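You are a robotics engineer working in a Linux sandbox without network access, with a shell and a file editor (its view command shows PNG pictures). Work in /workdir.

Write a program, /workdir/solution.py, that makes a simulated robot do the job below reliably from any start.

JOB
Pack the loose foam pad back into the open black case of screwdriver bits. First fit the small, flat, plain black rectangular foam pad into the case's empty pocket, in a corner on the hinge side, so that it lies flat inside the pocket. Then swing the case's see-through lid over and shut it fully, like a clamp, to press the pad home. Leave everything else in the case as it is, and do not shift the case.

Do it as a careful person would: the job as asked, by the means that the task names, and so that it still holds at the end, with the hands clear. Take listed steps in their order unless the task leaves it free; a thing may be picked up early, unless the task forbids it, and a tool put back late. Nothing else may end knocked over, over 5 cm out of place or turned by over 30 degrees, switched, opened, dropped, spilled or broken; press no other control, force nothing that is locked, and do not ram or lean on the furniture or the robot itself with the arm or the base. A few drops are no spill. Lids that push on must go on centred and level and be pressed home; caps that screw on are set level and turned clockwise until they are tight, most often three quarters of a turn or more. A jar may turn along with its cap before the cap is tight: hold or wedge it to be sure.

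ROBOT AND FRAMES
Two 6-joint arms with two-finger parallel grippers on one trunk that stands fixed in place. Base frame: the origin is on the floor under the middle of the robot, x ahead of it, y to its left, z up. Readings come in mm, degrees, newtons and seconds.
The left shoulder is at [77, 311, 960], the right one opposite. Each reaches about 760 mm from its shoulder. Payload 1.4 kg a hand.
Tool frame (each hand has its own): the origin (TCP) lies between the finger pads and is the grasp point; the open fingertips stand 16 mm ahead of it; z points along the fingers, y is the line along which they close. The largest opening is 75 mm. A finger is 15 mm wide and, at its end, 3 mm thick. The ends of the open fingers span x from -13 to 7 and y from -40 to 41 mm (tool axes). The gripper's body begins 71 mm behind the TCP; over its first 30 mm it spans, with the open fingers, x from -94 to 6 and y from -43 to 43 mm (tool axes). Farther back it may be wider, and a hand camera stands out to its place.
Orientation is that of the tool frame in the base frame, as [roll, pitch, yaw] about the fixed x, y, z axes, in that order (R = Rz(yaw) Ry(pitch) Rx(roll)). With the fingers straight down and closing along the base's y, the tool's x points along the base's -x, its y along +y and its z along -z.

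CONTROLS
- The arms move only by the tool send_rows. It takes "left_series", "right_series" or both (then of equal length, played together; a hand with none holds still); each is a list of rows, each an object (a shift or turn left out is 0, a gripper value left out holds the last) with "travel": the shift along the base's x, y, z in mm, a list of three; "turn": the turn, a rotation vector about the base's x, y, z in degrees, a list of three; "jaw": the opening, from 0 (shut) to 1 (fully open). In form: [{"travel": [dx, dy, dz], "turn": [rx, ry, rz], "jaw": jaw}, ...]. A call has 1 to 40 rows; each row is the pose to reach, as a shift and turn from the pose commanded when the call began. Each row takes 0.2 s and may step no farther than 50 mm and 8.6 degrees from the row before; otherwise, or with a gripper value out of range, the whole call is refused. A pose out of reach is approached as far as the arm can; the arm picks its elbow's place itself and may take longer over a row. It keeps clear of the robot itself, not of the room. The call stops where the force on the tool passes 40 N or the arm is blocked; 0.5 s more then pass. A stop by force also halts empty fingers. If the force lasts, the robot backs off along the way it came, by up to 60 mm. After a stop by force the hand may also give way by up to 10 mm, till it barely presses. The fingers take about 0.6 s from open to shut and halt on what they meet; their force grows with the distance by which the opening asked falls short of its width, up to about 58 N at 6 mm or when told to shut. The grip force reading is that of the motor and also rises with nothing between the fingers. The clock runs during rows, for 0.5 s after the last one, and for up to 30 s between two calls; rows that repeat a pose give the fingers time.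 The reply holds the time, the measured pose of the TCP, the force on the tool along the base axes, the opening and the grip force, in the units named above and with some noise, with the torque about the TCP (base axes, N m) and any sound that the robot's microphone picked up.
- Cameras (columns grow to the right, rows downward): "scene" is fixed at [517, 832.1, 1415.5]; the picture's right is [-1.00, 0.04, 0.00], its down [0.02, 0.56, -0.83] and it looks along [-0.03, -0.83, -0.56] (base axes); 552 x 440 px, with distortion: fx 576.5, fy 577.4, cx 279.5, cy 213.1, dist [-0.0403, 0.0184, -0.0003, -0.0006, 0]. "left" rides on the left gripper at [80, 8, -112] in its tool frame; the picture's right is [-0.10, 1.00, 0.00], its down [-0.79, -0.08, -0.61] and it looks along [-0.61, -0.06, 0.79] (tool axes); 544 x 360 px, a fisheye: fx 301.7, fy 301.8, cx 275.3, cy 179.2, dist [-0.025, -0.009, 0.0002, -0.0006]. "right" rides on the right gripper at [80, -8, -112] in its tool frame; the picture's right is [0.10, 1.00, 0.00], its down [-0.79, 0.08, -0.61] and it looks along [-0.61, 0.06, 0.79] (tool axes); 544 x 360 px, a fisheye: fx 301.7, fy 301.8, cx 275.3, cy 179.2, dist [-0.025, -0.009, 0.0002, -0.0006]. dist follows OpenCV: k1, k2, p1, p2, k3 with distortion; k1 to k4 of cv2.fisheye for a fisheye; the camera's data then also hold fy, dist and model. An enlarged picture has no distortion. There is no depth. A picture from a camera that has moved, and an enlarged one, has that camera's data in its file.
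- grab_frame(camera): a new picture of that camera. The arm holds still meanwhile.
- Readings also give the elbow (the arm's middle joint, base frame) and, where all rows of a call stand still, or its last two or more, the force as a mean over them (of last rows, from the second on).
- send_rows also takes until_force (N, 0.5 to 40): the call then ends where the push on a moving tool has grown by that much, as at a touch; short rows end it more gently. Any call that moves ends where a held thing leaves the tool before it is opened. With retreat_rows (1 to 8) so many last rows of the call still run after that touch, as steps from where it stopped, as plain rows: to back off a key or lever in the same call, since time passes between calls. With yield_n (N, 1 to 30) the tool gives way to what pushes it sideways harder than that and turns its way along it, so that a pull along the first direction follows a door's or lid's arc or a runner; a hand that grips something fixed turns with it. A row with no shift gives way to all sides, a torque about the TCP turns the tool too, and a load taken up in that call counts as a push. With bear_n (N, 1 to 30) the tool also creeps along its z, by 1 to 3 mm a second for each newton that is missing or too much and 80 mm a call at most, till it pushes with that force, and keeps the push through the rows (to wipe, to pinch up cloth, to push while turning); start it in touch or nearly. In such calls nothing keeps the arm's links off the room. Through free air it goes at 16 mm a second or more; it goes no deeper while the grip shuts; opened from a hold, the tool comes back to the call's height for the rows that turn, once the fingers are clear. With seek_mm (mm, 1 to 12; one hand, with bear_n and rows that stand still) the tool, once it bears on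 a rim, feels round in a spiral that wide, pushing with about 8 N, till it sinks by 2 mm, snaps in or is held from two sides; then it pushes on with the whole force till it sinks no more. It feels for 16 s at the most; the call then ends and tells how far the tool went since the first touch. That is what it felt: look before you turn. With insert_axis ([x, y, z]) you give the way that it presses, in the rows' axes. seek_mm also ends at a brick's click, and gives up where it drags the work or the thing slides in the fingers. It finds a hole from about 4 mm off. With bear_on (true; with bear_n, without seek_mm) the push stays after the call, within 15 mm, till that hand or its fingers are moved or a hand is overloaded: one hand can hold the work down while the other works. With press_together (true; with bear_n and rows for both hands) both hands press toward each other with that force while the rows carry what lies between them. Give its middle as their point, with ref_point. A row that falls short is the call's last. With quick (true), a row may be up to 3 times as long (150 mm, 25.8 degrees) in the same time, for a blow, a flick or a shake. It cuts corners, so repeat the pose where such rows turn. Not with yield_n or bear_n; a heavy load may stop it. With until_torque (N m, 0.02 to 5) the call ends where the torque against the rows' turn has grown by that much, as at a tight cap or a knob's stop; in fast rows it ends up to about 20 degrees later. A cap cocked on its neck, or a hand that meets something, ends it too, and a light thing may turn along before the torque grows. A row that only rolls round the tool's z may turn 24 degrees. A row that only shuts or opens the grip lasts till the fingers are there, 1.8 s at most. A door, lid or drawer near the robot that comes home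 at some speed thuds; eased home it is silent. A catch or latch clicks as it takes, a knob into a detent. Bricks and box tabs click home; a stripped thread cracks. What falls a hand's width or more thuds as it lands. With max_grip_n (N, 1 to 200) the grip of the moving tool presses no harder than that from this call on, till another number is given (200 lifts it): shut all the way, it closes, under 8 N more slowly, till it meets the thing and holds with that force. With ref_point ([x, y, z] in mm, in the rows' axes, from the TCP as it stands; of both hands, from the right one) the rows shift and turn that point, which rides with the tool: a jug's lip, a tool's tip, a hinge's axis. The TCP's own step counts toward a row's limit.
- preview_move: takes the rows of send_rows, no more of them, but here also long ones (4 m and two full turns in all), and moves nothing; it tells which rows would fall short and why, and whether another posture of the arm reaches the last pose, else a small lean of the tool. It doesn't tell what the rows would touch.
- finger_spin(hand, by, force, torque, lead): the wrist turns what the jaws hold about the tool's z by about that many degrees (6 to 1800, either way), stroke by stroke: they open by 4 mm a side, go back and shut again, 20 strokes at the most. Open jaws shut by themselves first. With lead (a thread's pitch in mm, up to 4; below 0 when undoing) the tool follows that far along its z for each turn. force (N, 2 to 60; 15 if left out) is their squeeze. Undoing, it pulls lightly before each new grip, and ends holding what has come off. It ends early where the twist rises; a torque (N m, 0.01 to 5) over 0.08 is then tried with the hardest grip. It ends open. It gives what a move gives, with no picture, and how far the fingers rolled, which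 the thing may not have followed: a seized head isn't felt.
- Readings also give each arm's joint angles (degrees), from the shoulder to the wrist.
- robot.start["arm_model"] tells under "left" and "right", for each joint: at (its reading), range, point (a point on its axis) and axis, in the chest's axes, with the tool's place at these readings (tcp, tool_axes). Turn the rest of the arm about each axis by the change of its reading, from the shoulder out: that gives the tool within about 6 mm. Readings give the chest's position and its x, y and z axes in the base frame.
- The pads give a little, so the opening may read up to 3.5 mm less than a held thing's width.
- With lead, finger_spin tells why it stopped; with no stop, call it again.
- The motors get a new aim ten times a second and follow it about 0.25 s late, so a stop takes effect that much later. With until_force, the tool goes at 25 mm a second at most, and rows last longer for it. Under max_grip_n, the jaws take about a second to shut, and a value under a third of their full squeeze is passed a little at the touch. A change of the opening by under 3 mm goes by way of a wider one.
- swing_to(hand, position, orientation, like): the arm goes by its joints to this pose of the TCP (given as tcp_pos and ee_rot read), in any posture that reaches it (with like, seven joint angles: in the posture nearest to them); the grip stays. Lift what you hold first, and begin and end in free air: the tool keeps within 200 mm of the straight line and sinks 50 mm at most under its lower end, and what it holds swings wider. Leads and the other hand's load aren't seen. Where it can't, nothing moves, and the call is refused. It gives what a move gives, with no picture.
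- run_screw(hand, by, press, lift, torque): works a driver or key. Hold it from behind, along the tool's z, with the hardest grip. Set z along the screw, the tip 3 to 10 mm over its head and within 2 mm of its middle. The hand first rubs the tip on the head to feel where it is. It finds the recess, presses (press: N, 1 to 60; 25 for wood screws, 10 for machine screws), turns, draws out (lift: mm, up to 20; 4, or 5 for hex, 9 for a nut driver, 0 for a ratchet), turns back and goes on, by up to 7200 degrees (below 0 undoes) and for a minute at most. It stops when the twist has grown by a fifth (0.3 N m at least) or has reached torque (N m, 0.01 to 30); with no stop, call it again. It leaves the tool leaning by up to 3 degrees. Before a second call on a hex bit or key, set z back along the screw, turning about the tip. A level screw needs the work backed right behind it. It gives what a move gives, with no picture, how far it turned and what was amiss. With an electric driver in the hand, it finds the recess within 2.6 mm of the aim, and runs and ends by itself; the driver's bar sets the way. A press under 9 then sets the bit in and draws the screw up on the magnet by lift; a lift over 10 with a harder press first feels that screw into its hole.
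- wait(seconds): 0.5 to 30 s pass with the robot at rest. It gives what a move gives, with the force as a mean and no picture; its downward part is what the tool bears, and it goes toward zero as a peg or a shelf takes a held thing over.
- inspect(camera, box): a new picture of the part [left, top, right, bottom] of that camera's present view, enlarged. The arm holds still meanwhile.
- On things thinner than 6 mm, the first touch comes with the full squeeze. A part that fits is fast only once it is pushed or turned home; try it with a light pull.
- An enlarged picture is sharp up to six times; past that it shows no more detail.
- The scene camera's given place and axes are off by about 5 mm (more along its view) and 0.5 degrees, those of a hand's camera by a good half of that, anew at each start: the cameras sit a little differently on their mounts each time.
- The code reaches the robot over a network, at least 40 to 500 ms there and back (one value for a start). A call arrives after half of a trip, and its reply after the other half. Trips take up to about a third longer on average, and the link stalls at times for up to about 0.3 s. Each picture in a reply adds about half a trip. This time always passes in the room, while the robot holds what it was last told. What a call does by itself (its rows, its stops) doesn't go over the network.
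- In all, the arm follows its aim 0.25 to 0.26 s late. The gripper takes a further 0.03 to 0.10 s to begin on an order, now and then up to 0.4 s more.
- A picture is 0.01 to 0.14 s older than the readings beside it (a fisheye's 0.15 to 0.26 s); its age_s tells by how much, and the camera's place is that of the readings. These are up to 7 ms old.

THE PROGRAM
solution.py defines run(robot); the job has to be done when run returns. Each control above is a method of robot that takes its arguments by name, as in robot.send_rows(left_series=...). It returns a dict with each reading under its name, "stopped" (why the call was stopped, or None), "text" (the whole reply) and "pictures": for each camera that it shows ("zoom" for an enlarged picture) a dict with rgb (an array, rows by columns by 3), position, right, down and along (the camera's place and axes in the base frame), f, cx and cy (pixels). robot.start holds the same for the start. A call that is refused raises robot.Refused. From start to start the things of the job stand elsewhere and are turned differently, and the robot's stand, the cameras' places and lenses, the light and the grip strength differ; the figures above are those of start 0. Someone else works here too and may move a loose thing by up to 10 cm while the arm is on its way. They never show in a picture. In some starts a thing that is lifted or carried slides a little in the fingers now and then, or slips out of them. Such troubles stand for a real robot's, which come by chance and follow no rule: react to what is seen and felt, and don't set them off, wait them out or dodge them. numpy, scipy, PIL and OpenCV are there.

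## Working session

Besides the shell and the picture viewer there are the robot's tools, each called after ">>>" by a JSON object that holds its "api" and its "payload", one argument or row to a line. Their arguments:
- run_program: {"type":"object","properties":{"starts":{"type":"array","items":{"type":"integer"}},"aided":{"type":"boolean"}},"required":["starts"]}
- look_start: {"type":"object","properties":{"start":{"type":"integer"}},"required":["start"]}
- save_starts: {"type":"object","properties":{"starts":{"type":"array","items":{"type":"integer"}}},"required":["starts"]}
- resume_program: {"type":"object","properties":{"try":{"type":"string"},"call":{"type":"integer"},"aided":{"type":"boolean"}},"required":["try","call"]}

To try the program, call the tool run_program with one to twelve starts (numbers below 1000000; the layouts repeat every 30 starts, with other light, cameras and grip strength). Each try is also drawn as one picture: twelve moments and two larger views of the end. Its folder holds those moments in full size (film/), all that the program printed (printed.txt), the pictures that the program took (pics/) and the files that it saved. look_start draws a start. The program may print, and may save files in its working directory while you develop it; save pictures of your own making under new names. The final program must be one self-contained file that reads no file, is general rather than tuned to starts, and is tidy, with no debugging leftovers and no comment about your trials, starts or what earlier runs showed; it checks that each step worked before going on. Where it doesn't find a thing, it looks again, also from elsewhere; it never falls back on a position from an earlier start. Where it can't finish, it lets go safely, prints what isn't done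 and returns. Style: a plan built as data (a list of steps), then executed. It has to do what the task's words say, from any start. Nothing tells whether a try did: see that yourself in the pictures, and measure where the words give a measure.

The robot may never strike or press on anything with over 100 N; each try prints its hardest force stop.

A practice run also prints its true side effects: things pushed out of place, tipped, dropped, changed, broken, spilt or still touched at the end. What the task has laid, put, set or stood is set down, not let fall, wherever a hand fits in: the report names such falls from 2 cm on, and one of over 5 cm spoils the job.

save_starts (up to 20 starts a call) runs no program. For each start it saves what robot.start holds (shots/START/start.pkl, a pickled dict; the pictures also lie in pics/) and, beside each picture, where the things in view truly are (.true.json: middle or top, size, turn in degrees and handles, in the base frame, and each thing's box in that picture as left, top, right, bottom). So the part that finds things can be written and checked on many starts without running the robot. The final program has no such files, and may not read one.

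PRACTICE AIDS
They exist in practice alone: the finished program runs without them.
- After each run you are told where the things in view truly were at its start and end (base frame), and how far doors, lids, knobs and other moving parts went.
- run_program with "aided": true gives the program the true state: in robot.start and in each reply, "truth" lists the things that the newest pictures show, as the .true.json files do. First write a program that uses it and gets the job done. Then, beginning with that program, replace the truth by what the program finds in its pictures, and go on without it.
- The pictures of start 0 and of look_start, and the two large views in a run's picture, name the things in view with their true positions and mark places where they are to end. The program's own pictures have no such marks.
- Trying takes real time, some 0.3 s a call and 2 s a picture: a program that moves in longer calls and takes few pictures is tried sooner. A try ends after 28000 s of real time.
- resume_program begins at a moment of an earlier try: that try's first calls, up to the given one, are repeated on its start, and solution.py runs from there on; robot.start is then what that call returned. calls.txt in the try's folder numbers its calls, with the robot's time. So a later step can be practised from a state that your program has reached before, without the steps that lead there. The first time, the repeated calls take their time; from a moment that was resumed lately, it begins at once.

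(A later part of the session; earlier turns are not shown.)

>>> {"api": "run_program", "payload": {
  "starts": [19,0,6,26,29,21],
  "aided": true
}}

```text
start 19: the program ran to its end; ended at 274 s after 165 calls; force stops 0; side effects: none; picture: runs/030_start19/film.png
truly, at the start (base frame, mm): foam pad middle [478.0, 260.0, 724.0], turned 80.0 degrees; bit case pocket top [492.0, 10.0, 723.0], turned -90.0 degrees; bit case lid middle [557.0, -50.0, 778.0], turned to 123.8 degrees (shut 0.0, open 180.0); blue brush middle [320.0, 613.0, 723.0], turned -82.0 degrees; bit case middle [471.0, -60.0, 731.0], turned -90.0 degrees; plastic spudger middle [360.0, 610.0, 722.0], turned -94.0 degrees; small opening pick middle [440.0, 11.0, 733.0], turned -90.0 degrees; bit magnetiser middle [447.0, 10.0, 727.0], turned -90.0 degrees; alcohol pad middle [440.0, 600.0, 734.0], turned -90.0 degrees; power adapter middle [575.0, -50.0, 749.0], turned 0.0 degrees; microfibre cloth middle [374.0, 798.0, 721.0]
truly, at the end (base frame, mm): foam pad middle [491.0, 11.0, 727.0], turned 90.0 degrees; bit case pocket top [493.0, 10.0, 723.0], turned -90.0 degrees; bit case lid middle [469.0, -50.0, 753.0], turned to -0.0 degrees (shut 0.0, open 180.0); alcohol pad middle [440.0, 600.0, 734.0], turned -90.0 degrees; flat bit middle [433.0, -121.0, 737.0], turned -90.0 degrees; flat bit middle [445.0, -121.0, 737.0], turned -90.0 degrees; flat bit middle [433.0, -113.0, 737.0], turned -90.0 degrees; flat bit middle [457.0, -121.0, 737.0], turned -90.0 degrees; flat bit middle [445.0, -113.0, 737.0], turned -90.0 degrees; square bit middle [433.0, -105.0, 737.0], turned -90.0 degrees; flat bit middle [470.0, -121.0, 737.0], turned -90.0 degrees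; flat bit middle [457.0, -113.0, 737.0], turned -90.0 degrees; square bit middle [445.0, -105.0, 737.0], turned -90.0 degrees; solid state drive middle [420.0, -700.0, 727.0], turned -92.0 degrees; square bit middle [433.0, -97.0, 737.0], turned -90.0 degrees; flat bit middle [482.0, -121.0, 737.0], turned -90.0 degrees
truly, parts that move: bit case lid turns from 0 (shut) to 180 (open) degrees: 123.8 at the start, -0 to 123.8 on the way, -0 at the end
drop at [-2, 39, 0]
dropped (array([ 1., 40.,  4.]), 90.0, 0)
lower the pad into the pocket: dropped on purpose
bring the pad to the case: the pad has slipped out
find room to grip the pad: neither hand can grip the pad where it lies

start 0: the program ran to its end; ended at 630 s after 231 calls; force stops 0; side effects: case foam was not pressed home; picture: runs/030_start0/film.png
truly, at the start (base frame, mm): foam pad middle [560.0, 192.0, 724.0], turned -134.0 degrees; bit case pocket top [592.0, -40.0, 723.0], turned -90.0 degrees; bit case lid middle [657.0, -100.0, 778.0], turned to 123.8 degrees (shut 0.0, open 180.0); blue brush middle [420.0, 563.0, 723.0], turned -82.0 degrees; plastic spudger middle [460.0, 560.0, 722.0], turned -94.0 degrees; alcohol pad middle [540.0, 550.0, 734.0], turned -90.0 degrees; microfibre cloth middle [474.0, 748.0, 721.0]; small opening pick middle [540.0, -39.0, 733.0], turned -90.0 degrees; bit magnetiser middle [547.0, -40.0, 727.0], turned -90.0 degrees; bit case middle [571.0, -110.0, 731.0], turned -90.0 degrees; power adapter middle [675.0, -100.0, 749.0], turned 0.0 degrees
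truly, at the end (base frame, mm): foam pad middle [593.0, -36.0, 737.0], turned -90.0 degrees; bit case pocket top [592.0, -40.0, 723.0], turned -90.0 degrees; bit case lid middle [657.0, -100.0, 778.0], turned to 123.8 degrees (shut 0.0, open 180.0); blue brush middle [420.0, 563.0, 723.0], turned -82.0 degrees; plastic spudger middle [460.0, 560.0, 722.0], turned -94.0 degrees; alcohol pad middle [540.0, 550.0, 734.0], turned -90.0 degrees; flat bit middle [533.0, -171.0, 737.0], turned -90.0 degrees; flat bit middle [533.0, -163.0, 737.0], turned -90.0 degrees; flat bit middle [545.0, -171.0, 737.0], turned -90.0 degrees; square bit middle [533.0, -155.0, 737.0], turned -90.0 degrees; flat bit middle [545.0, -163.0, 737.0], turned -90.0 degrees; square bit middle [533.0, -147.0, 737.0], turned -90.0 degrees; flat bit middle [557.0, -171.0, 737.0], turned -90.0 degrees; square bit middle [545.0, -155.0, 737.0], turned -90.0 degrees; square bit middle [533.0, -139.0, 737.0], turned -90.0 degrees; flat bit middle [557.0, -163.0, 737.0], turned -90.0 degrees
truly, parts that move: bit case lid turns from 0 (shut) to 180 (open) degrees: 123.8 at the start, 123.8 to 123.8 on the way, 123.8 at the end
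drop at [-2, 9, 0]
bring the pad to the case: the pad needs another grip
grip the pad: the pad is not where it should be
dropped (array([ 1.,  4., 17.]), -90.0, 41)
lower the pad into the pocket: dropped on purpose
bring the pad to the case: the pad has slipped out
find the pad: no camera shows the pad
find the pad: neither hand can reach the pocket
find the pad: no camera shows the pad
find the pad: neither hand can reach the pocket
find the pad: no camera shows the pad
find the pad: neither hand can reach the pocket
find the pad: no camera shows the pad
find the pad: neither hand can reach the pocket
find the pad: no camera shows the pad
find the pad: neither hand can reach the pocket
find the pad: no camera shows the pad
find the pad: neither hand can reach the pocket
find the pad: no camera shows the pad
find the pad: neither hand can reach the pocket
find the pad: no camera shows the pad
find the pad: neither hand can reach the pocket
find the pad: no camera shows the pad
find the pad: neither hand can reach the pocket
Not done: find the case; find the pad; find room to grip the pad; reach for the pad; grip the pad; bring the pad to the case; lower the pad into the pocket; let go of the pad; feel that the pad lies flat; look at the case afresh; swing the lid over; shut the lid fully

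start 6: the program ran to its end; ended at 308 s after 188 calls; force stops 0; side effects: none; picture: runs/030_start6/film.png
truly, at the start (base frame, mm): foam pad middle [514.0, 245.0, 724.0], turned 20.0 degrees; bit case pocket top [542.0, 10.0, 723.0], turned -90.0 degrees; bit case lid middle [607.0, -50.0, 778.0], turned to 123.8 degrees (shut 0.0, open 180.0); flat bit middle [483.0, -121.0, 737.0], turned -90.0 degrees; flat bit middle [483.0, -113.0, 737.0], turned -90.0 degrees; square bit middle [483.0, -97.0, 737.0], turned -90.0 degrees; flat bit middle [495.0, -121.0, 737.0], turned -90.0 degrees; flat bit middle [495.0, -113.0, 737.0], turned -90.0 degrees; square bit middle [495.0, -105.0, 737.0], turned -90.0 degrees; flat bit middle [508.0, -121.0, 737.0], turned -90.0 degrees; flat bit middle [507.0, -113.0, 737.0], turned -90.0 degrees; square bit middle [507.0, -105.0, 737.0], turned -90.0 degrees; square bit middle [507.0, -97.0, 737.0], turned -90.0 degrees; square bit middle [508.0, -89.0, 737.0], turned -90.0 degrees; flat bit middle [520.0, -121.0, 737.0], turned -90.0 degrees; hex bit middle [508.0, -73.0, 737.0], turned -90.0 degrees
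truly, at the end (base frame, mm): foam pad middle [541.0, 11.0, 727.0], turned -90.0 degrees; bit case pocket top [542.0, 10.0, 723.0], turned -90.0 degrees; bit case lid middle [518.0, -50.0, 753.0], turned to -0.0 degrees (shut 0.0, open 180.0); blue brush middle [370.0, 613.0, 723.0], turned -82.0 degrees; plastic spudger middle [410.0, 610.0, 722.0], turned -94.0 degrees; alcohol pad middle [490.0, 600.0, 734.0], turned -90.0 degrees; flat bit middle [483.0, -121.0, 737.0], turned -90.0 degrees; flat bit middle [483.0, -113.0, 737.0], turned -90.0 degrees; flat bit middle [495.0, -121.0, 737.0], turned -90.0 degrees; flat bit middle [495.0, -113.0, 737.0], turned -90.0 degrees; square bit middle [483.0, -105.0, 737.0], turned -90.0 degrees; flat bit middle [507.0, -121.0, 737.0], turned -90.0 degrees; solid state drive middle [470.0, -700.0, 727.0], turned -92.0 degrees; square bit middle [495.0, -105.0, 737.0], turned -90.0 degrees; square bit middle [483.0, -97.0, 737.0], turned -90.0 degrees; flat bit middle [507.0, -113.0, 737.0], turned -90.0 degrees
truly, parts that move: bit case lid turns from 0 (shut) to 180 (open) degrees: 123.8 at the start, -0 to 124 on the way, -0 at the end
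drop at [-2, 30, 0]
dropped (array([ 0., 31., 15.]), 90.0, 51)
lower the pad into the pocket: dropped on purpose
bring the pad to the case: the pad has slipped out
find the pad: no camera shows the pad
feel that the pad lies flat: the pad does not lie flat in the pocket

start 26: the program ran to its end; ended at 200 s after 150 calls; force stops 0; side effects: none; picture: runs/030_start26/film.png
truly, at the start (base frame, mm): foam pad middle [500.0, 116.0, 724.0], turned 173.0 degrees; bit case pocket top [492.0, -90.0, 723.0], turned -90.0 degrees; bit case lid middle [557.0, -150.0, 778.0], turned to 123.8 degrees (shut 0.0, open 180.0); plastic spudger middle [360.0, 510.0, 722.0], turned -94.0 degrees; alcohol pad middle [440.0, 500.0, 734.0], turned -90.0 degrees; blue brush middle [320.0, 513.0, 723.0], turned -82.0 degrees; bit case middle [471.0, -160.0, 731.0], turned -90.0 degrees; small opening pick middle [440.0, -89.0, 733.0], turned -90.0 degrees; bit magnetiser middle [447.0, -90.0, 727.0], turned -90.0 degrees; microfibre cloth middle [374.0, 698.0, 721.0]; power adapter middle [575.0, -150.0, 749.0], turned 0.0 degrees; star pillow middle [613.0, 745.0, 755.0]; dropper cap middle [743.0, 288.0, 789.0], turned 0.0 degrees
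truly, at the end (base frame, mm): foam pad middle [491.0, -91.0, 727.0], turned -90.0 degrees; bit case pocket top [492.0, -90.0, 723.0], turned -90.0 degrees; bit case lid middle [468.0, -150.0, 753.0], turned to -0.0 degrees (shut 0.0, open 180.0); blue brush middle [320.0, 513.0, 723.0], turned -82.0 degrees; plastic spudger middle [360.0, 510.0, 722.0], turned -94.0 degrees; alcohol pad middle [440.0, 500.0, 734.0], turned -90.0 degrees; flat bit middle [433.0, -221.0, 737.0], turned -90.0 degrees; flat bit middle [433.0, -213.0, 737.0], turned -90.0 degrees; flat bit middle [445.0, -221.0, 737.0], turned -90.0 degrees; square bit middle [433.0, -205.0, 737.0], turned -90.0 degrees; flat bit middle [445.0, -213.0, 737.0], turned -90.0 degrees; flat bit middle [457.0, -221.0, 737.0], turned -90.0 degrees; square bit middle [433.0, -197.0, 737.0], turned -90.0 degrees; square bit middle [445.0, -205.0, 737.0], turned -90.0 degrees; flat bit middle [457.0, -213.0, 737.0], turned -90.0 degrees; flat bit middle [470.0, -221.0, 737.0], turned -90.0 degrees
truly, parts that move: bit case lid turns from 0 (shut) to 180 (open) degrees: 123.8 at the start, -0 to 123.9 on the way, -0 at the end; near controller right stick turns from -22 (shut) to 22 (open) degrees: -0 at the start, -0 to -0 on the way, -0 at the end; near controller left stick turns from -22 (shut) to 22 (open) degrees: -0 at the start, -0 to -0 on the way, -0 at the end
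drop at [-2, 25, 0]
dropped (array([-1., 58.,  4.]), -91.0, 180)
lower the pad into the pocket: dropped on purpose
bring the pad to the case: the pad has slipped out

start 29: the program ran to its end; ended at 654 s after 329 calls; force stops 0; side effects: case foam was dropped, not set down; case foam was not pressed home; picture: runs/030_start29/film.png
truly, at the start (base frame, mm): foam pad middle [395.0, 52.0, 724.0], turned 108.0 degrees; bit case pocket top [542.0, -40.0, 723.0], turned -90.0 degrees; bit case lid middle [607.0, -100.0, 778.0], turned to 123.8 degrees (shut 0.0, open 180.0); small opening pick middle [490.0, -39.0, 733.0], turned -90.0 degrees; bit magnetiser middle [497.0, -40.0, 727.0], turned -90.0 degrees; star bit middle [495.0, -99.0, 737.0], turned -90.0 degrees; flat bit middle [483.0, -163.0, 737.0], turned -90.0 degrees; square bit middle [483.0, -155.0, 737.0], turned -90.0 degrees; flat bit middle [483.0, -171.0, 737.0], turned -90.0 degrees; square bit middle [483.0, -147.0, 737.0], turned -90.0 degrees; square bit middle [483.0, -139.0, 737.0], turned -90.0 degrees; hex bit middle [483.0, -131.0, 737.0], turned -90.0 degrees; star bit middle [508.0, -91.0, 737.0], turned -90.0 degrees; hex bit middle [483.0, -115.0, 737.0], turned -90.0 degrees; star bit middle [495.0, -107.0, 737.0], turned -90.0 degrees; star bit middle [508.0, -99.0, 737.0], turned -90.0 degrees
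truly, at the end (base frame, mm): foam pad middle [327.0, -219.0, 724.0], turned -3.0 degrees; bit case pocket top [541.0, -40.0, 723.0], turned -90.0 degrees; bit case lid middle [606.0, -100.0, 778.0], turned to 124.4 degrees (shut 0.0, open 180.0); blue brush middle [370.0, 563.0, 723.0], turned -82.0 degrees; plastic spudger middle [410.0, 560.0, 722.0], turned -94.0 degrees; alcohol pad middle [490.0, 550.0, 734.0], turned -90.0 degrees; flat bit middle [483.0, -171.0, 737.0], turned -89.0 degrees; flat bit middle [482.0, -163.0, 737.0], turned -89.0 degrees; flat bit middle [495.0, -171.0, 737.0], turned -89.0 degrees; square bit middle [482.0, -155.0, 737.0], turned -89.0 degrees; flat bit middle [495.0, -163.0, 737.0], turned -89.0 degrees; flat bit middle [507.0, -171.0, 737.0], turned -89.0 degrees; square bit middle [482.0, -147.0, 737.0], turned -89.0 degrees; square bit middle [495.0, -155.0, 737.0], turned -89.0 degrees; flat bit middle [507.0, -163.0, 737.0], turned -89.0 degrees; flat bit middle [519.0, -171.0, 737.0], turned -89.0 degrees
truly, parts that move: bit case lid turns from 0 (shut) to 180 (open) degrees: 123.8 at the start, 123.8 to 124.4 on the way, 124.4 at the end
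drop at [-5, 4, 0]
dropped (array([ 1., -1., 25.]), 66.0, 56)
lower the pad into the pocket: dropped on purpose
bring the pad to the case: the pad has slipped out
find the pad: the right arm was stopped (stopped in row 1 (right hand): the held thing left the tool; the commanded pose is now the measured one)
feel that the pad lies flat: the pad does not lie flat in the pocket
find the pad: no camera shows the pad
feel that the pad lies flat: the pad does not lie flat in the pocket
find the pad: no camera shows the pad
feel that the pad lies flat: the pad does not lie flat in the pocket
find the pad: no camera shows the pad
feel that the pad lies flat: the pad does not lie flat in the pocket
find the pad: no camera shows the pad
feel that the pad lies flat: the pad does not lie flat in the pocket
find the pad: no camera shows the pad
Not done: feel that the pad lies flat; look at the case afresh; swing the lid over; shut the lid fully

start 21: the program ran to its end; ended at 306 s after 188 calls; force stops 0; side effects: none; picture: runs/030_start21/film.png
truly, at the start (base frame, mm): foam pad middle [471.0, -49.0, 724.0], turned -24.0 degrees; bit case pocket top [592.0, -90.0, 723.0], turned -90.0 degrees; bit case lid middle [657.0, -150.0, 778.0], turned to 123.8 degrees (shut 0.0, open 180.0); small opening pick middle [540.0, -89.0, 733.0], turned -90.0 degrees; bit case middle [571.0, -160.0, 731.0], turned -90.0 degrees; bit magnetiser middle [547.0, -90.0, 727.0], turned -90.0 degrees; power adapter middle [675.0, -150.0, 749.0], turned 0.0 degrees
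truly, at the end (base frame, mm): foam pad middle [593.0, -91.0, 727.0], turned 90.0 degrees; bit case pocket top [592.0, -90.0, 723.0], turned -90.0 degrees; bit case lid middle [569.0, -150.0, 753.0], turned to -0.0 degrees (shut 0.0, open 180.0); blue brush middle [420.0, 513.0, 723.0], turned -82.0 degrees; plastic spudger middle [460.0, 510.0, 722.0], turned -94.0 degrees; alcohol pad middle [540.0, 500.0, 734.0], turned -90.0 degrees; flat bit middle [533.0, -221.0, 737.0], turned -90.0 degrees; flat bit middle [533.0, -213.0, 737.0], turned -90.0 degrees; flat bit middle [545.0, -221.0, 737.0], turned -90.0 degrees; square bit middle [533.0, -205.0, 737.0], turned -90.0 degrees; flat bit middle [545.0, -213.0, 737.0], turned -90.0 degrees; square bit middle [533.0, -197.0, 737.0], turned -90.0 degrees; square bit middle [545.0, -205.0, 737.0], turned -90.0 degrees; flat bit middle [557.0, -221.0, 737.0], turned -90.0 degrees; square bit middle [533.0, -189.0, 737.0], turned -90.0 degrees; flat bit middle [557.0, -213.0, 737.0], turned -90.0 degrees
truly, parts that move: bit case lid turns from 0 (shut) to 180 (open) degrees: 123.8 at the start, -0 to 123.8 on the way, -0 at the end
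drop at [-2, 21, 0]
dropped (array([-3., 52.,  4.]), 90.0, 180)
lower the pad into the pocket: dropped on purpose
bring the pad to the case: the pad has slipped out
find room to grip the pad: neither hand can grip the pad where it lies
```

```bash
cd /workdir && ls && wc -l src/*.py && cat src/a_head.py && cat build.py && cat lib.py
```

```text
__pycache__
a0.txt
a1.txt
bak
build.py
caseset.pkl
dev.py
devsol.py
drops.json
dropsol.py
ed.py
exp_grasp.py
final.py
fit1.pkl
fit1.py
fit2.pkl
fit2.py
kin.py
lib.py
locks
mkset.py
mkset.txt
mont.py
pics
runs
shots
show.py
solution.py
src
start0
summ.py
t1.py
t10.py
t11.py
t12.py
t13.py
t14.py
t15.py
t16.py
t17.py
t18.py
t19.py
t2.py
t20.py
t21.py
t22.py
t23.py
t24.py
t25.py
t26.py
t27.py
t28.py
t29.py
t3.py
t30.py
t31.py
t32.py
t33.py
t34.py
t35.py
t36.py
t37.py
t38.py
t4.py
t5.py
t6.py
t7.py
t8.py
t9.py
   65 src/a_head.py
   64 src/b_geom.py
  152 src/c_view.py
   85 src/d_models.py
   42 src/e_find.py
  197 src/g_arm.py
  136 src/h_look.py
  135 src/i_route.py
  455 src/j_job.py
 1331 total
"""Pack the foam pad into the bit case and shut the lid.

Units are mm, degrees and newtons. The case's frame has its origin on the table under the
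middle of the empty pocket, x toward the hinge, y away from the bits and z up.
"""
from collections import namedtuple

import cv2
import numpy as np
from scipy.ndimage import map_coordinates
from scipy.spatial.transform import Rotation

TABLE_Z = 720.0
WORK_AREA = ((250.0, 720.0), (-330.0, 430.0))

PAD_HALF = np.array([19.5, 15.5, 4.5])
PAD_ROUNDING = 2.0

CASE_X, CASE_Y, CASE_CORNER = (-70.0, 25.0), (-140.0, 20.0), 11.5
CASE_MIDDLE = (-22.5, -30.0, 15.0)
RIM_Z, FLOOR_Z, WALL, BEVEL = 22.0, 3.0, 3.0, 1.0
CROSS_DIVIDER_X, LONG_DIVIDER_Y, DIVIDER_Z = (-24.5, -20.5), (-20.7, -17.3), 21.5
LABEL_X, LABEL_Y, LABEL_Z = (-39.5, -27.2), (-11.3, 11.0), 12.5

HINGE = np.array([27.0, -60.0, 22.0])
LID_LENGTH, LID_DEPTH, LID_OPEN = 97.0, 14.0, 124.0

LID_PROP = ((62.0, -118.0, 0.0), (104.0, -2.0, 55.0))
SHUT_Z = RIM_Z + LID_DEPTH

TIP_CORNER = np.array([6.5, 0.0, 16.0])
GRIP_X, TIP_HEIGHT, APPROACH_GAP = -2.5, 5.0, 48.0
PAD_VIEW = (35.0, 55.0)
GRIP_FORCE, RELEASE_GAP = 10.0, 34.5
POCKET_MOUTH, SEATED_Z = np.array([-0.35, 0.15, 23.2]), 13.5
LOOKOUTS = ((350.0, 200.0, 900.0), (400.0, 60.0, 900.0))
LID_GRASP_Y, LID_OVERLAP, LID_ROOM = -75.0, 22.0, 12.0
LID_CRADLE_GAP, LID_LEFT_AT, LID_VIEW = 36.0, 34.0, (-60.0, -12.0, 40.0)
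LID_LEANS = (8, 12, 16, 20, 24, 27, 30)
HOVER = 3.5
PRESS_SPOT, PRESS_LEAN, PRESS_FORCES = (-57.0, -60.0), 25.0, (6.0, 14.0, 25.0)
SHUT_GAP = 4.0
ELBOW_LEAST = 34.0
INSERT_BENDS, LID_BENDS = (72.0, 62.0, 52.0), (52.0, 44.0, ELBOW_LEAST)
MAX_SETBACKS = 12
CARRY_HEIGHT, HOVER_HEIGHT = 34.0, 45.0
FEEL_SPOTS = ((-8.0, -4.0), (-3.0, 4.0))
RAKE_Z, DRAG_Z, RAKE_END = 26.0, 4.0, 65.0
BESIDE_CASE, RELAY_PLACE = (-50.0, 70.0, CARRY_HEIGHT), (-60.0, 90.0, 0.0)
INSERT_LEANS, RELAY_LEANS = (20, 23, 26, 29, 32, 35, 38), (20, 14, 26, 8, 32, 38)

FINGER_SECTIONS = ((16.0, (-3.5, 6.5), (0.0, 2.8)), (-11.0, (-29.0, 7.0), (0.5, 7.5)),
                   (-60.0, (-65.0, 8.0), (1.0, 28.0)))
MAX_GAP, MAX_ROWS = 75.0, 40
REST_PLACE = (300.0, 400.0, 985.0)
JOINT_MARGIN, ELBOW = 4.0, 2
JOINT_DRAG = np.array([0.18, 0.75, 0.25, 0.32, 0.32, 0.25])

UP = np.array([0.0, 0.0, 1.0])


class Unfinished(Exception):
    """A step could not be completed."""


import glob,re
s=''.join(open(f).read() for f in sorted(glob.glob('/workdir/src/*.py')))
s=''.join(l for l in s.splitlines(True) if not re.match(r'\s*(note|trace|peek|compare)\(',l) and not l.rstrip().endswith('# dev'))
s=re.sub(r'\n{4,}','\n\n\n',s).rstrip()+'\n'
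compile(s,'solution.py','exec')
open('/workdir/final.py','w').write(s)
print(len(s.splitlines()),'lines; longest',max(map(len,s.splitlines())))
import glob,pickle,json,os,sys
exec(''.join(open(f).read() for f in sorted(glob.glob('/workdir/src/*.py'))))
from mont import *
np.set_printoptions(precision=2,suppress=True,linewidth=200)
def draw(view,items,g=.6,reach=1.):
    a=br(view.rgb,g);a[view.clear==0]=a[view.clear==0]*np.array([1,.85,.85])
    for outline,pose in items:
        P,A,F,S=find_edges(view,outline(pose.inverse()(view.camera.pos)),pose,reach)
        for u,f,s in zip(view.pixels(P),F,S):
            cv2.circle(a,tuple(int(x) for x in u*16),16,(0,0,255) if np.isnan(f) else (0,255,0) if abs(f)<2*s+.15 else (0,200,255),-1,cv2.LINE_AA,4)
    return a
def tool_of(r,h): return Pose(r[h+'_tcp_pos'],turn(*r[h+'_ee_rot']))
NOTES=[]
import builtins
LOG=None
def print(*a):
    if LOG is None: builtins.print(*a);return
    t=' '.join(map(str,a));LOG.write(t+'\n');LOG.flush()
    if t[:1]!=' ': builtins.print(t)
def note(tag,views,outline,pose,share):
    print(' ',tag,'pos',pose.pos,'rot',turn_vector(turn(z=-pose.heading)@pose.rot)[:2],'hd %.1f share %.2f'%(pose.heading,share))
    NOTES.append((tag,[(v.data,v.camera.pos,v.camera.rot,v.clear.copy()) for v in views],pose.pos,pose.rot,share))
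    for k,v in enumerate(views):
        a=draw(v,[(outline,pose)]);cv2.putText(a,'%d %s %.2f'%(len(NOTES)-1,tag,share),(4,16),0,.55,(255,0,255),2)
        cv2.imwrite('n%03d_%d.jpg'%(len(NOTES)-1,k),a,[cv2.IMWRITE_JPEG_QUALITY,92])
def dump():
    pickle.dump(NOTES,open('notes.pkl','wb'))
def load(run):
    out=[]
    for tag,vs,p,R,sh in pickle.load(open(glob.glob(f'/workdir/runs/{run:03d}_*')[0]+'/notes.pkl','rb')):
        V=[]
        for d,cp,cr,cl in vs:
            v=View(d);v.camera=Pose(cp,cr);v.clear=cl;V.append(v)
        out.append((tag,V,Pose(p,R),sh))
    return out
def truth(rep,name):
    for t in rep.get('truth',[]):
        if t['name']==name: return t
def trace(*a): print('   ',*a)

def POCKET(robot): return np.array(truth(robot.start,'bit case pocket')['top'])
def compare(job):
    if 'truth' not in job.robot.start: return
    r=job.robot.wait(seconds=.5) if False else job.robot.last
    tp=truth(r,'foam pad')
    if job.held is not None and job.gripping:
        rel=job.pad_in_case(job.arm.pose)
        print('  >> rel',rel.pos,turn_vector(rel.rot),'true',tp and (np.array(tp['centre'])-POCKET(job.robot)-[0,0,1.5],tp['yaw'],tp['tilt']))
    else: print('  >> true pad',tp and (np.array(tp['centre'])-POCKET(job.robot)-[0,0,1.5],tp['yaw'],tp['tilt']))
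def peek(job,tag):
    if 'truth' not in job.robot.start: return
    s=HandSight(job.arm);r=job.robot.last
    note(tag,[s.wide],case_details,job.case,0)
    l=truth(job.robot.last,'bit case lid')
    print('  >> lid',tag,l and (l['now'],l['pivot']),'tip',(job.case.inverse()@job.arm.pose)(TIP_CORNER),job.arm.read('contact_force'),job.arm.reply['stopped'])
class Spy:
    def __init__(s,robot): s._r=robot;s.start=robot.start;s.Refused=robot.Refused;s.last=robot.start
    def __getattr__(s,n):
        f=getattr(s._r,n)
        def g(**k):
            r=s.last=f(**k)
            odd=[x for x in r['text'].split('\n') if any(w in x.lower() for w in('sound','heard','click','thud','reach','left the','slip','pressed')) and len(x)<200]
            if r.get('stopped') or odd: print('  !!',n,r.get('stopped'),[x for x in odd if 'stopped' not in x],'t',r['t'],[(r[h+'_tcp_pos'],r[h+'_finger_gap']) for h in('left','right') if h+'_series' in k],truth(r,'foam pad'))
            return r
        return g
from PIL import Image
def pic(p):
    d=json.load(open(p+'.json'));d['rgb']=np.array(Image.open(p+'.png').convert('RGB'));return d
def loadn(run,start):
    out=[]
    for tag,vs,p,R,sh in pickle.load(open(f'/workdir/runs/{run:03d}_start{start}/notes.pkl','rb')):
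        V=[]
        for d,cp,cr,cl in vs:
            v=View(d);v.camera=Pose(cp,cr);v.clear=cl;V.append(v)
        out.append((tag,V,Pose(p,R),sh))
    return out
def wide_of(run,start,v):
    """fisheye picture that goes with an enlarged view"""
    best=min(glob.glob(f'/workdir/runs/{run:03d}_start{start}/pics/*_[lr]*[0-9a-z]t.json'),key=lambda f:np.linalg.norm(np.array(json.load(open(f))['position'])-v.data['position']))
    w=View(pic(best[:-5]));w.camera=v.camera@View(v.data).camera.inverse()@w.camera
    return w
FORCE_PRESS=[0]*99
```

```bash
cd /workdir && cat src/j_job.py
```

```text
# ---------------------------------------------------------------- what is known

class Job:
    """The arms, and where the things were last seen."""

    def __init__(self, robot):
        self.robot = robot
        self.arms = [Arm(robot, side) for side in ("right", "left")]
        self.arm = None                 # the arm that is out of its rest
        self.case = self.pad = None     # the pad's pose is where it last lay
        self.held = None                # the pad in the tool's frame, while it is gripped
        self.lean, self.least_lean, self.direct = 0, 0, False

    def room(self, arm):
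        """The clearance of the hand, and of what it holds, as a function of its pose."""
        body = hand_points(arm.gap)
        if arm is self.arm and self.held is not None:
            body = np.vstack([body, self.held(pad_corners())])
        return lambda pose: np.inf if self.case is None else clearance(pose, body, self.case)

    def go(self, target, stride=35.0):
        travel(self.arm, target, self.room(self.arm), stride)

    def rise(self, height):
        self.arm.move(self.arm.pose.shifted(height * UP), stride=10)

    def use(self, arm):
        """Puts this arm to work and sends the other to its rest."""
        for other in self.arms:
            if other is not arm and np.linalg.norm(other.pose.pos - other.rest.pos) > 30:
                other.skew = np.eye(3)
                travel(other, other.rest, self.room(other))
        self.arm = arm

    def sights(self):
        """Ever new looks over the table: the scene camera's, then those of each hand."""
        yield Sight(self.robot, "scene")
        self.use(None)
        yield Sight(self.robot, "scene")
        for arm in self.arms:
            self.use(arm)
            for place in LOOKOUTS:
                self.go(Pose(np.multiply(place, [1, arm.outward, 1]), pointing(0, 15)))
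                yield HandSight(arm)

    def search(self, spot, name):
        for sight in self.sights():
            pose = spot(sight, WORK_AREA)
            if pose is not None:
                return pose
        raise Unfinished(f"no camera shows the {name}")

    def carrying(self, x, y, z):
        """The tool's pose that brings the held pad's underside to this place of the case."""
        return pad_at(self.case, x, y, z) @ self.held.inverse()

    def tips_at(self, x, y, z):
        """The tool's pose that brings the fingertips to this place of the case."""
        return fingertips_at(self.case, [x, y, z], self.lean)

    def pad_in_case(self, tool):
        """The held pad's underside in the case's frame, for this pose of the tool."""
        return self.case.inverse() @ tool @ self.held @ Pose(-PAD_HALF[2] * UP)

    @property
    def overhang(self):
        """How far the held pad reaches below the fingertips."""
        return self.held.inverse()(TIP_CORNER)[2] + PAD_HALF[2]

    @property
    def gripping(self):
        return self.held is not None and abs(self.arm.gap - 2 * PAD_HALF[1]) < 4


def require(condition, trouble):
    if not condition:
        raise Unfinished(trouble)


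def track_pad(sight, pad):
    """The pad near where it is expected, against the bare table."""
    view = sight.enlarge(pad(pad_corners()), 8)
    pad, share = fit_pose([view], pad_outline, pad, [4, 4, 4, 3, 3, 3], [6, 4, 3, 2, 1.5, 1, 0.6, 0.5])
    note("track pad", [view], pad_outline, pad, share)
    require(share > 0.7, "the pad is not where it should be")
    return pad


def measure_grip(job):
    """Measures how the pad sits in the fingers; gives the picture with the pad masked out."""
    require(job.gripping, "the fingers do not hold the pad")
    sight = HandSight(job.arm)
    pad = track_pad(sight, sight.tool @ job.held)
    job.held = sight.tool.inverse() @ pad
    sight.covers.append(pad(pad_corners()))
    error = grip_pose(Pose(), job.lean) @ job.held
    trace("grip along %.1f height %.1f cant %.1f gap %.1f force %.1f" % (error.pos[0], job.overhang, error.slant, job.arm.gap, job.arm.read("finger_force")))
    require(abs(error.pos[0]) < 6 and error.slant < 6, "the pad sits askew in the fingers")
    return sight


def measure_case(job, sight):
    """Finds the case in a hand camera's picture, near where it is thought to be."""
    case = match_case(sight, job.case, 26)
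    require(case is not None, "the hand camera does not show the case")
    job.case = job.arm.level(case, job.case.heading)
    trace("case", job.case.pos, "skew", turn_vector(job.arm.skew))


def track_case(job):
    """Measures the case anew from over the pocket, and how far a held pad has slid down."""
    for reach in (4, 7, 11):
        sight = HandSight(job.arm)
        shown = job.case(grid(CASE_X, [-25, CASE_Y[1]], [0, RIM_Z]))
        if job.held is not None:
            require(job.gripping, "the pad has slipped out")
            shown = np.vstack([shown, (sight.tool @ job.held)(pad_corners())])
        views = [sight.wide, sight.enlarge(shown, 3)]
        if job.held is not None:
            if job.pad_in_case(sight.tool).pos[2] > POCKET_MOUTH[2]:
                job.held = job.held @ Pose(pad_slide(views[1], sight.tool @ job.held) * UP)
            for view in views:
                view.hide((sight.tool @ job.held)(pad_corners()), 1.5)
        case, share = fit_pose(views, case_details, job.case, [reach - 1] * 3 + [2, 2, 2],
                               [*np.geomspace(reach, 0.7, 6), 0.7], CASE_MIDDLE)
        note("track case", views, case_details, case, share)
        if share > 0.65:
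            job.case = job.arm.level(case, job.case.heading)
            compare(job)
            return
    raise Unfinished("the hand camera has lost the case")


def pad_slide(view, pad):
    """How far the held pad has moved up or down, by its far edge against the lid."""
    edges = pad_outline(pad.inverse()(view.camera.pos))
    edges = edges[(edges[:, 0] > 0) & (np.abs(edges[:, 1]) < 11)]
    slide = edge_offset(view, edges, pad, 5) / edges[:, 8].mean()
    trace("slide %.2f" % slide)
    return slide if abs(slide) > 0.8 else 0.0


def lid_gap(job):
    """How far the lid's front edge stands over the rim, or NaN if the lid is not down."""
    view = HandSight(job.arm).enlarge(job.case(grid(CASE_X[:1], CASE_Y, [0, RIM_Z])), 15)
    case, share = fit_pose([view], case_front, job.case, [12, 12, 4, 2, 2, 4], [14, 10, 6, 4, 2, 1],
                           (CASE_X[0], HINGE[1], 0))
    note("front", [view], case_front, case, share)
    require(share > 0.6, "the hand camera does not show the case's front")
    edge = line_edge([CASE_X[0], HINGE[1] - 38, RIM_Z], [CASE_X[0], HINGE[1] + 38, RIM_Z], UP, 0.7, 0.3)
    ray = unit(case(edge[:, :3]).mean(0) - view.camera.pos)
    gap = edge_offset(view, edge, case, 7) / np.hypot(*ray[:2])
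    note("lid gap %.1f" % gap, [view], lambda eye: edge, case, share)
    job.case = job.arm.level(case, job.case.heading)
    return gap


def lay_down(job, place):
    """Sets the held pad down on the table."""
    job.go(grip_pose(place, job.lean, up=15), stride=12)
    job.arm.move(grip_pose(place, job.lean, up=job.overhang - TIP_HEIGHT - 1), stride=4)
    job.pad = place


def let_go(job):
    """Frees the hand without dropping anything, and lifts it clear."""
    if job.gripping:
        lay_down(job, job.pad)
        job.arm.set_gap(APPROACH_GAP)
    job.held = None
    if job.arm is not None and job.arm.pose.pos[2] < TABLE_Z + 70:
        job.rise(TABLE_Z + 80 - job.arm.pose.pos[2])


# ---------------------------------------------------------------- steps

def check_cameras(job):
    for arm in job.arms:
        measure_mount(arm)


def find_case(job):
    if job.arm is not None:
        withdraw(job)
    job.case = on_table(job.search(spot_case, "case"), 0)


def find_pad(job):
    job.pad = on_table(job.search(spot_pad, "pad"), PAD_HALF[2])


def reach_for_pad(job):
    """Takes the hand that suits best to the pad, and follows if the pad has been moved."""
    for _ in range(4):
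        arm, job.lean, pad, job.direct = choose_grip(job.arms, job.pad, job.case, job.least_lean)
        trace("grip", arm.side, job.lean, job.direct)
        job.use(arm)
        job.go(grip_pose(pad, job.lean, *PAD_VIEW))
        arm.set_gap(APPROACH_GAP)
        measure_mount(arm)
        seen = spot_pad(HandSight(arm), around(pad, 130))
        require(seen is not None, "the hand camera does not show the pad")
        seen = arm.level(seen)
        job.pad = seen if seen.rot[:, 0] @ pad.rot[:, 0] > 0 else seen @ Pose(rot=turn(z=180))
        change = pad.offset_to(job.pad)
        if np.linalg.norm(change[:2]) < 30 and abs(change[5]) < 12:
            return
    raise Unfinished("the pad keeps moving")


def check_room(job):
    choose_grip(job.arms, job.pad, job.case, job.least_lean)


def grip_pad(job):
    """Grips the pad by its upper half, so that the lower half can enter the pocket."""
    arm, higher = job.arm, 0.0

    def aim():
        return grip_pose(job.pad, job.lean, up=higher)

    def miss(tool):
        return np.abs(tool.offset_to(aim()) / [2.5, 2, 0.8, 1.5, 1.5, 2]).max()

    arm.move(aim().shifted(18 * UP), stride=12)
    measure_mount(arm)
    for tolerance in (1.3, 1.8, 2.3):
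        arm.set_gap(APPROACH_GAP)
        for _ in range(4):
            job.pad = arm.level(track_pad(HandSight(arm), job.pad))
            if miss(arm.pose) < 1.2:
                break
            arm.settle(aim(), miss)
        job.case.pos[2] = job.pad.pos[2] - PAD_HALF[2]
        job.held = arm.pose.inverse() @ job.pad
        arm.set_gap(0)
        measure_grip(job)
        if abs(job.overhang - TIP_HEIGHT) < tolerance:
            return
        higher = np.clip(higher + 0.7 * (TIP_HEIGHT - job.overhang), -2, 2.5)
    raise Unfinished("the fingers do not take the pad at the right height")


def bring_pad(job):
    """Carries the pad low over the table to beside the case, and measures both from there."""
    require(job.gripping, "the pad has slipped out")
    job.rise(max(0, CARRY_HEIGHT - job.pad_in_case(job.arm.pose).pos[2]))
    require(job.gripping, "the pad has slipped out")
    if job.direct:
        job.go(job.carrying(*BESIDE_CASE), stride=12)
        measure_case(job, measure_grip(job))
        if not can_insert(job.arm, job.lean, job.case, ELBOW_LEAST):
            job.least_lean = min(job.lean + 1, INSERT_LEANS[-1])
        elif 2.4 < job.overhang < 8.5:
            return
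    lay_down(job, pad_at(job.case, *RELAY_PLACE))
    raise Unfinished("the pad needs another grip")


def lower_pad(job):
    """Lines the pad up over the pocket and lowers it till the fingertips are just over the rim."""
    arm = job.arm

    def height(tool):
        return job.pad_in_case(tool).pos[2] - POCKET_MOUTH[2]

    def miss(tool):
        pad = job.pad_in_case(tool)
        landing = pad.pos + height(tool) * job.case.rot.T @ arm.sinking()[0]
        return max(np.abs(landing - POCKET_MOUTH).max() / 0.8,
                   abs(height(tool) - HOVER) / 2.5, abs(pad.heading) / 1.2)

    for place in ((-3, 62, CARRY_HEIGHT), (0, 0, CARRY_HEIGHT)):
        require(arm.move(job.carrying(*place), stride=8), "the hand was stopped on its way")
        track_case(job)
    for _ in range(4):
        for _ in range(6):
            arm.settle(job.carrying(*POCKET_MOUTH).shifted(-HOVER * arm.sinking()[0]), miss)
            track_case(job)
            trace("miss %.2f" % miss(arm.pose))
            if miss(arm.pose) < 1.3:
                break
        for _ in range(2):
            arm.sink(height(arm.pose) + job.overhang - 0.5)
            track_case(job)
            trace("overhang %.1f sunk %.1f" % (job.overhang, -height(arm.pose)))
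            if height(arm.pose) < -1.8:
                return
        arm.sink(-HOVER - 2)
    raise Unfinished("the pad does not enter the pocket")


def release_pad(job):
    job.arm.set_gap(RELEASE_GAP)
    job.held = None
    job.arm.sink(-12)


def feel_height(job, spot):
    """How far down the shut fingertips get at this spot of the pocket."""
    job.arm.move(job.tips_at(*spot, CARRY_HEIGHT), job.tips_at(*spot, SEATED_Z - 7), stride=4)
    track_case(job)
    tips = (job.case.inverse() @ job.arm.pose)(TIP_CORNER)
    trace("seat tips at", tips)
    job.arm.move(job.tips_at(*spot, CARRY_HEIGHT), stride=6)
    return tips[2]


def seat_pad(job):
    """Touches the pad at two spots: it lies flat if the fingertips get down to its top at both."""
    job.arm.move(job.tips_at(-3, 0, HOVER_HEIGHT), stride=8)
    track_case(job)
    job.arm.set_gap(0)
    flat = any(all([abs(feel_height(job, spot) - SEATED_Z) < 3 for spot in FEEL_SPOTS]) for _ in range(2))
    job.arm.move(job.tips_at(-3, 0, HOVER_HEIGHT), stride=8)
    require(flat, "the pad does not lie flat in the pocket")


def swing_lid(job):
    """Draws the lid over its hinge and lets it down on the near finger."""
    arm, lean = choose_lid_hand(job.arms, job.case)
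    trace("lid", arm.side, lean)
    job.use(arm)
    job.go(lid_entry(job.case, lean)[0].shifted(job.case.rot @ LID_VIEW))
    arm.set_gap(MAX_GAP)
    measure_mount(arm)
    measure_case(job, HandSight(arm))
    lean = choose_lid_hand([arm], job.case)[1]
    trace("lid", arm.side, lean)
    sweep, gaps = lid_sweep(job.case, lean)
    require(arm.move(*lid_entry(job.case, lean), stride=10), "the hand was stopped at the lid")
    peek(job, "behind")
    arm.clicked = False
    require(arm.move(sweep[0], stride=4) and arm.follow(sweep, gaps), "the lid does not swing")
    peek(job, "swept")
    arm.move(sweep[-1].shifted(job.case.rot @ [-50, 0, 0]), stride=3)
    job.rise(30)


def shut_lid(job):
    """Unless the latch has clicked, presses the lid's front edge home, harder each time."""
    arm, job.lean = job.arm, PRESS_LEAN
    forces = list(PRESS_FORCES)
    if FORCE_PRESS.pop(): arm.clicked = False  # dev
    while not arm.clicked:
        job.go(job.tips_at(*PRESS_SPOT, SHUT_Z + 40), stride=12)
        arm.set_gap(0)
        gap = lid_gap(job)
        require(not np.isnan(gap), "the lid has not come down")
        if gap < SHUT_GAP and len(forces) < len(PRESS_FORCES):
            return
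        require(forces, "the lid does not shut fully")
        arm.move(job.tips_at(*PRESS_SPOT, SHUT_Z + 3 + max(gap, 0)), stride=8)
        arm.press(forces.pop(0))
        peek(job, "pressed")


def withdraw(job):
    let_go(job)
    job.use(None)


# ---------------------------------------------------------------- remedies for a fallen pad

def approach_case(job):
    """Brings a hand to beside the case, measures the case from there and shuts the fingers."""
    arm, job.lean = choose_raking_hand(job.arms, job.case)
    job.use(arm)
    job.go(job.tips_at(*BESIDE_CASE[:2], HOVER_HEIGHT))
    arm.set_gap(APPROACH_GAP)
    measure_mount(arm)
    measure_case(job, HandSight(arm))
    arm.set_gap(0)


def rake(job, x, y, height):
    """Draws the shut fingertips at this height from this spot away from the case."""
    arm = job.arm
    job.go(job.tips_at(x, y, HOVER_HEIGHT), stride=12)
    arm.move(job.tips_at(x, y, height + 12), stride=8)
    track_case(job)
    down = job.tips_at(x, y, height)
    arm.settle(down, lambda tool: abs(tool.pos[2] - down.pos[2]), tries=3)
    trace("rake from", (job.case.inverse() @ arm.pose)(TIP_CORNER))
    arm.move(job.tips_at(x, RAKE_END, height), stride=4)
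    peek(job, "raked")
    compare(job)
    arm.move(job.tips_at(x, RAKE_END - 5, HOVER_HEIGHT), stride=8)


def drag_pad_clear(job):
    """Pushes a pad that lies too near the case away; with no gap to reach into, drags its top."""
    x, y, _ = job.case.inverse()(job.pad.pos)
    approach_case(job)
    starts = [start for start in np.arange(y - 30, y + 5)
              if job.room(job.arm)(job.tips_at(x, start, DRAG_Z)) > 2]
    require(starts and y < RAKE_END + 15, "the fingertips cannot get at the pad")
    rake(job, x, starts[0], DRAG_Z)


def clear_wall(job):
    """Looks at the pocket's outer wall, and tips a pad that leans on it over onto the table."""
    approach_case(job)
    if shows_leaning_pad(HandSight(job.arm).wide, job.case):
        rake(job, -3, 0, RAKE_Z)


# ---------------------------------------------------------------- plan

Step = namedtuple("Step", "aim action resume_at remedy", defaults=[None])

PLAN = [
    Step("check the hand cameras", check_cameras, "check the hand cameras"),
    Step("find the case", find_case, "find the case"),
    Step("find the pad", find_pad, "feel that the pad lies flat", remedy=clear_wall),
    Step("find room to grip the pad", check_room, "find the case", remedy=drag_pad_clear),
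    Step("reach for the pad", reach_for_pad, "find the case"),
    Step("grip the pad", grip_pad, "find the case"),
    Step("bring the pad to the case", bring_pad, "find the case"),
    Step("lower the pad into the pocket", lower_pad, "bring the pad to the case"),
    Step("let go of the pad", release_pad, "let go of the pad"),
    Step("feel that the pad lies flat", seat_pad, "find the case"),
    Step("look at the case afresh", find_case, "look at the case afresh"),
    Step("swing the lid over", swing_lid, "look at the case afresh"),
    Step("shut the lid fully", shut_lid, "look at the case afresh"),
    Step("take the hands away", withdraw, "take the hands away"),
]


def attempt(job, aim, action):
    trace("==", aim, action.__name__)
    try:
        action(job)
    except (Unfinished, job.robot.Refused) as trouble:
        print(f"{aim}: {trouble}")
        return False
    return True


def run(robot):
    """Works through the plan; a failed step gets its remedy, and work resumes where it says."""
    job = Job(robot)
    aims = [step.aim for step in PLAN]
    index = setbacks = 0
    while index < len(PLAN) and setbacks <= MAX_SETBACKS:
        step = PLAN[index]
        if attempt(job, step.aim, step.action):
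            index += 1
        else:
            setbacks += 1
            mended = step.remedy is None or attempt(job, step.aim, step.remedy)
            index = aims.index(step.resume_at if mended else "find the case")
    if index < len(PLAN):
        attempt(job, aims[-1], withdraw)
        print("Not done:", "; ".join(aims[index:-1] or aims[-1:]))
```

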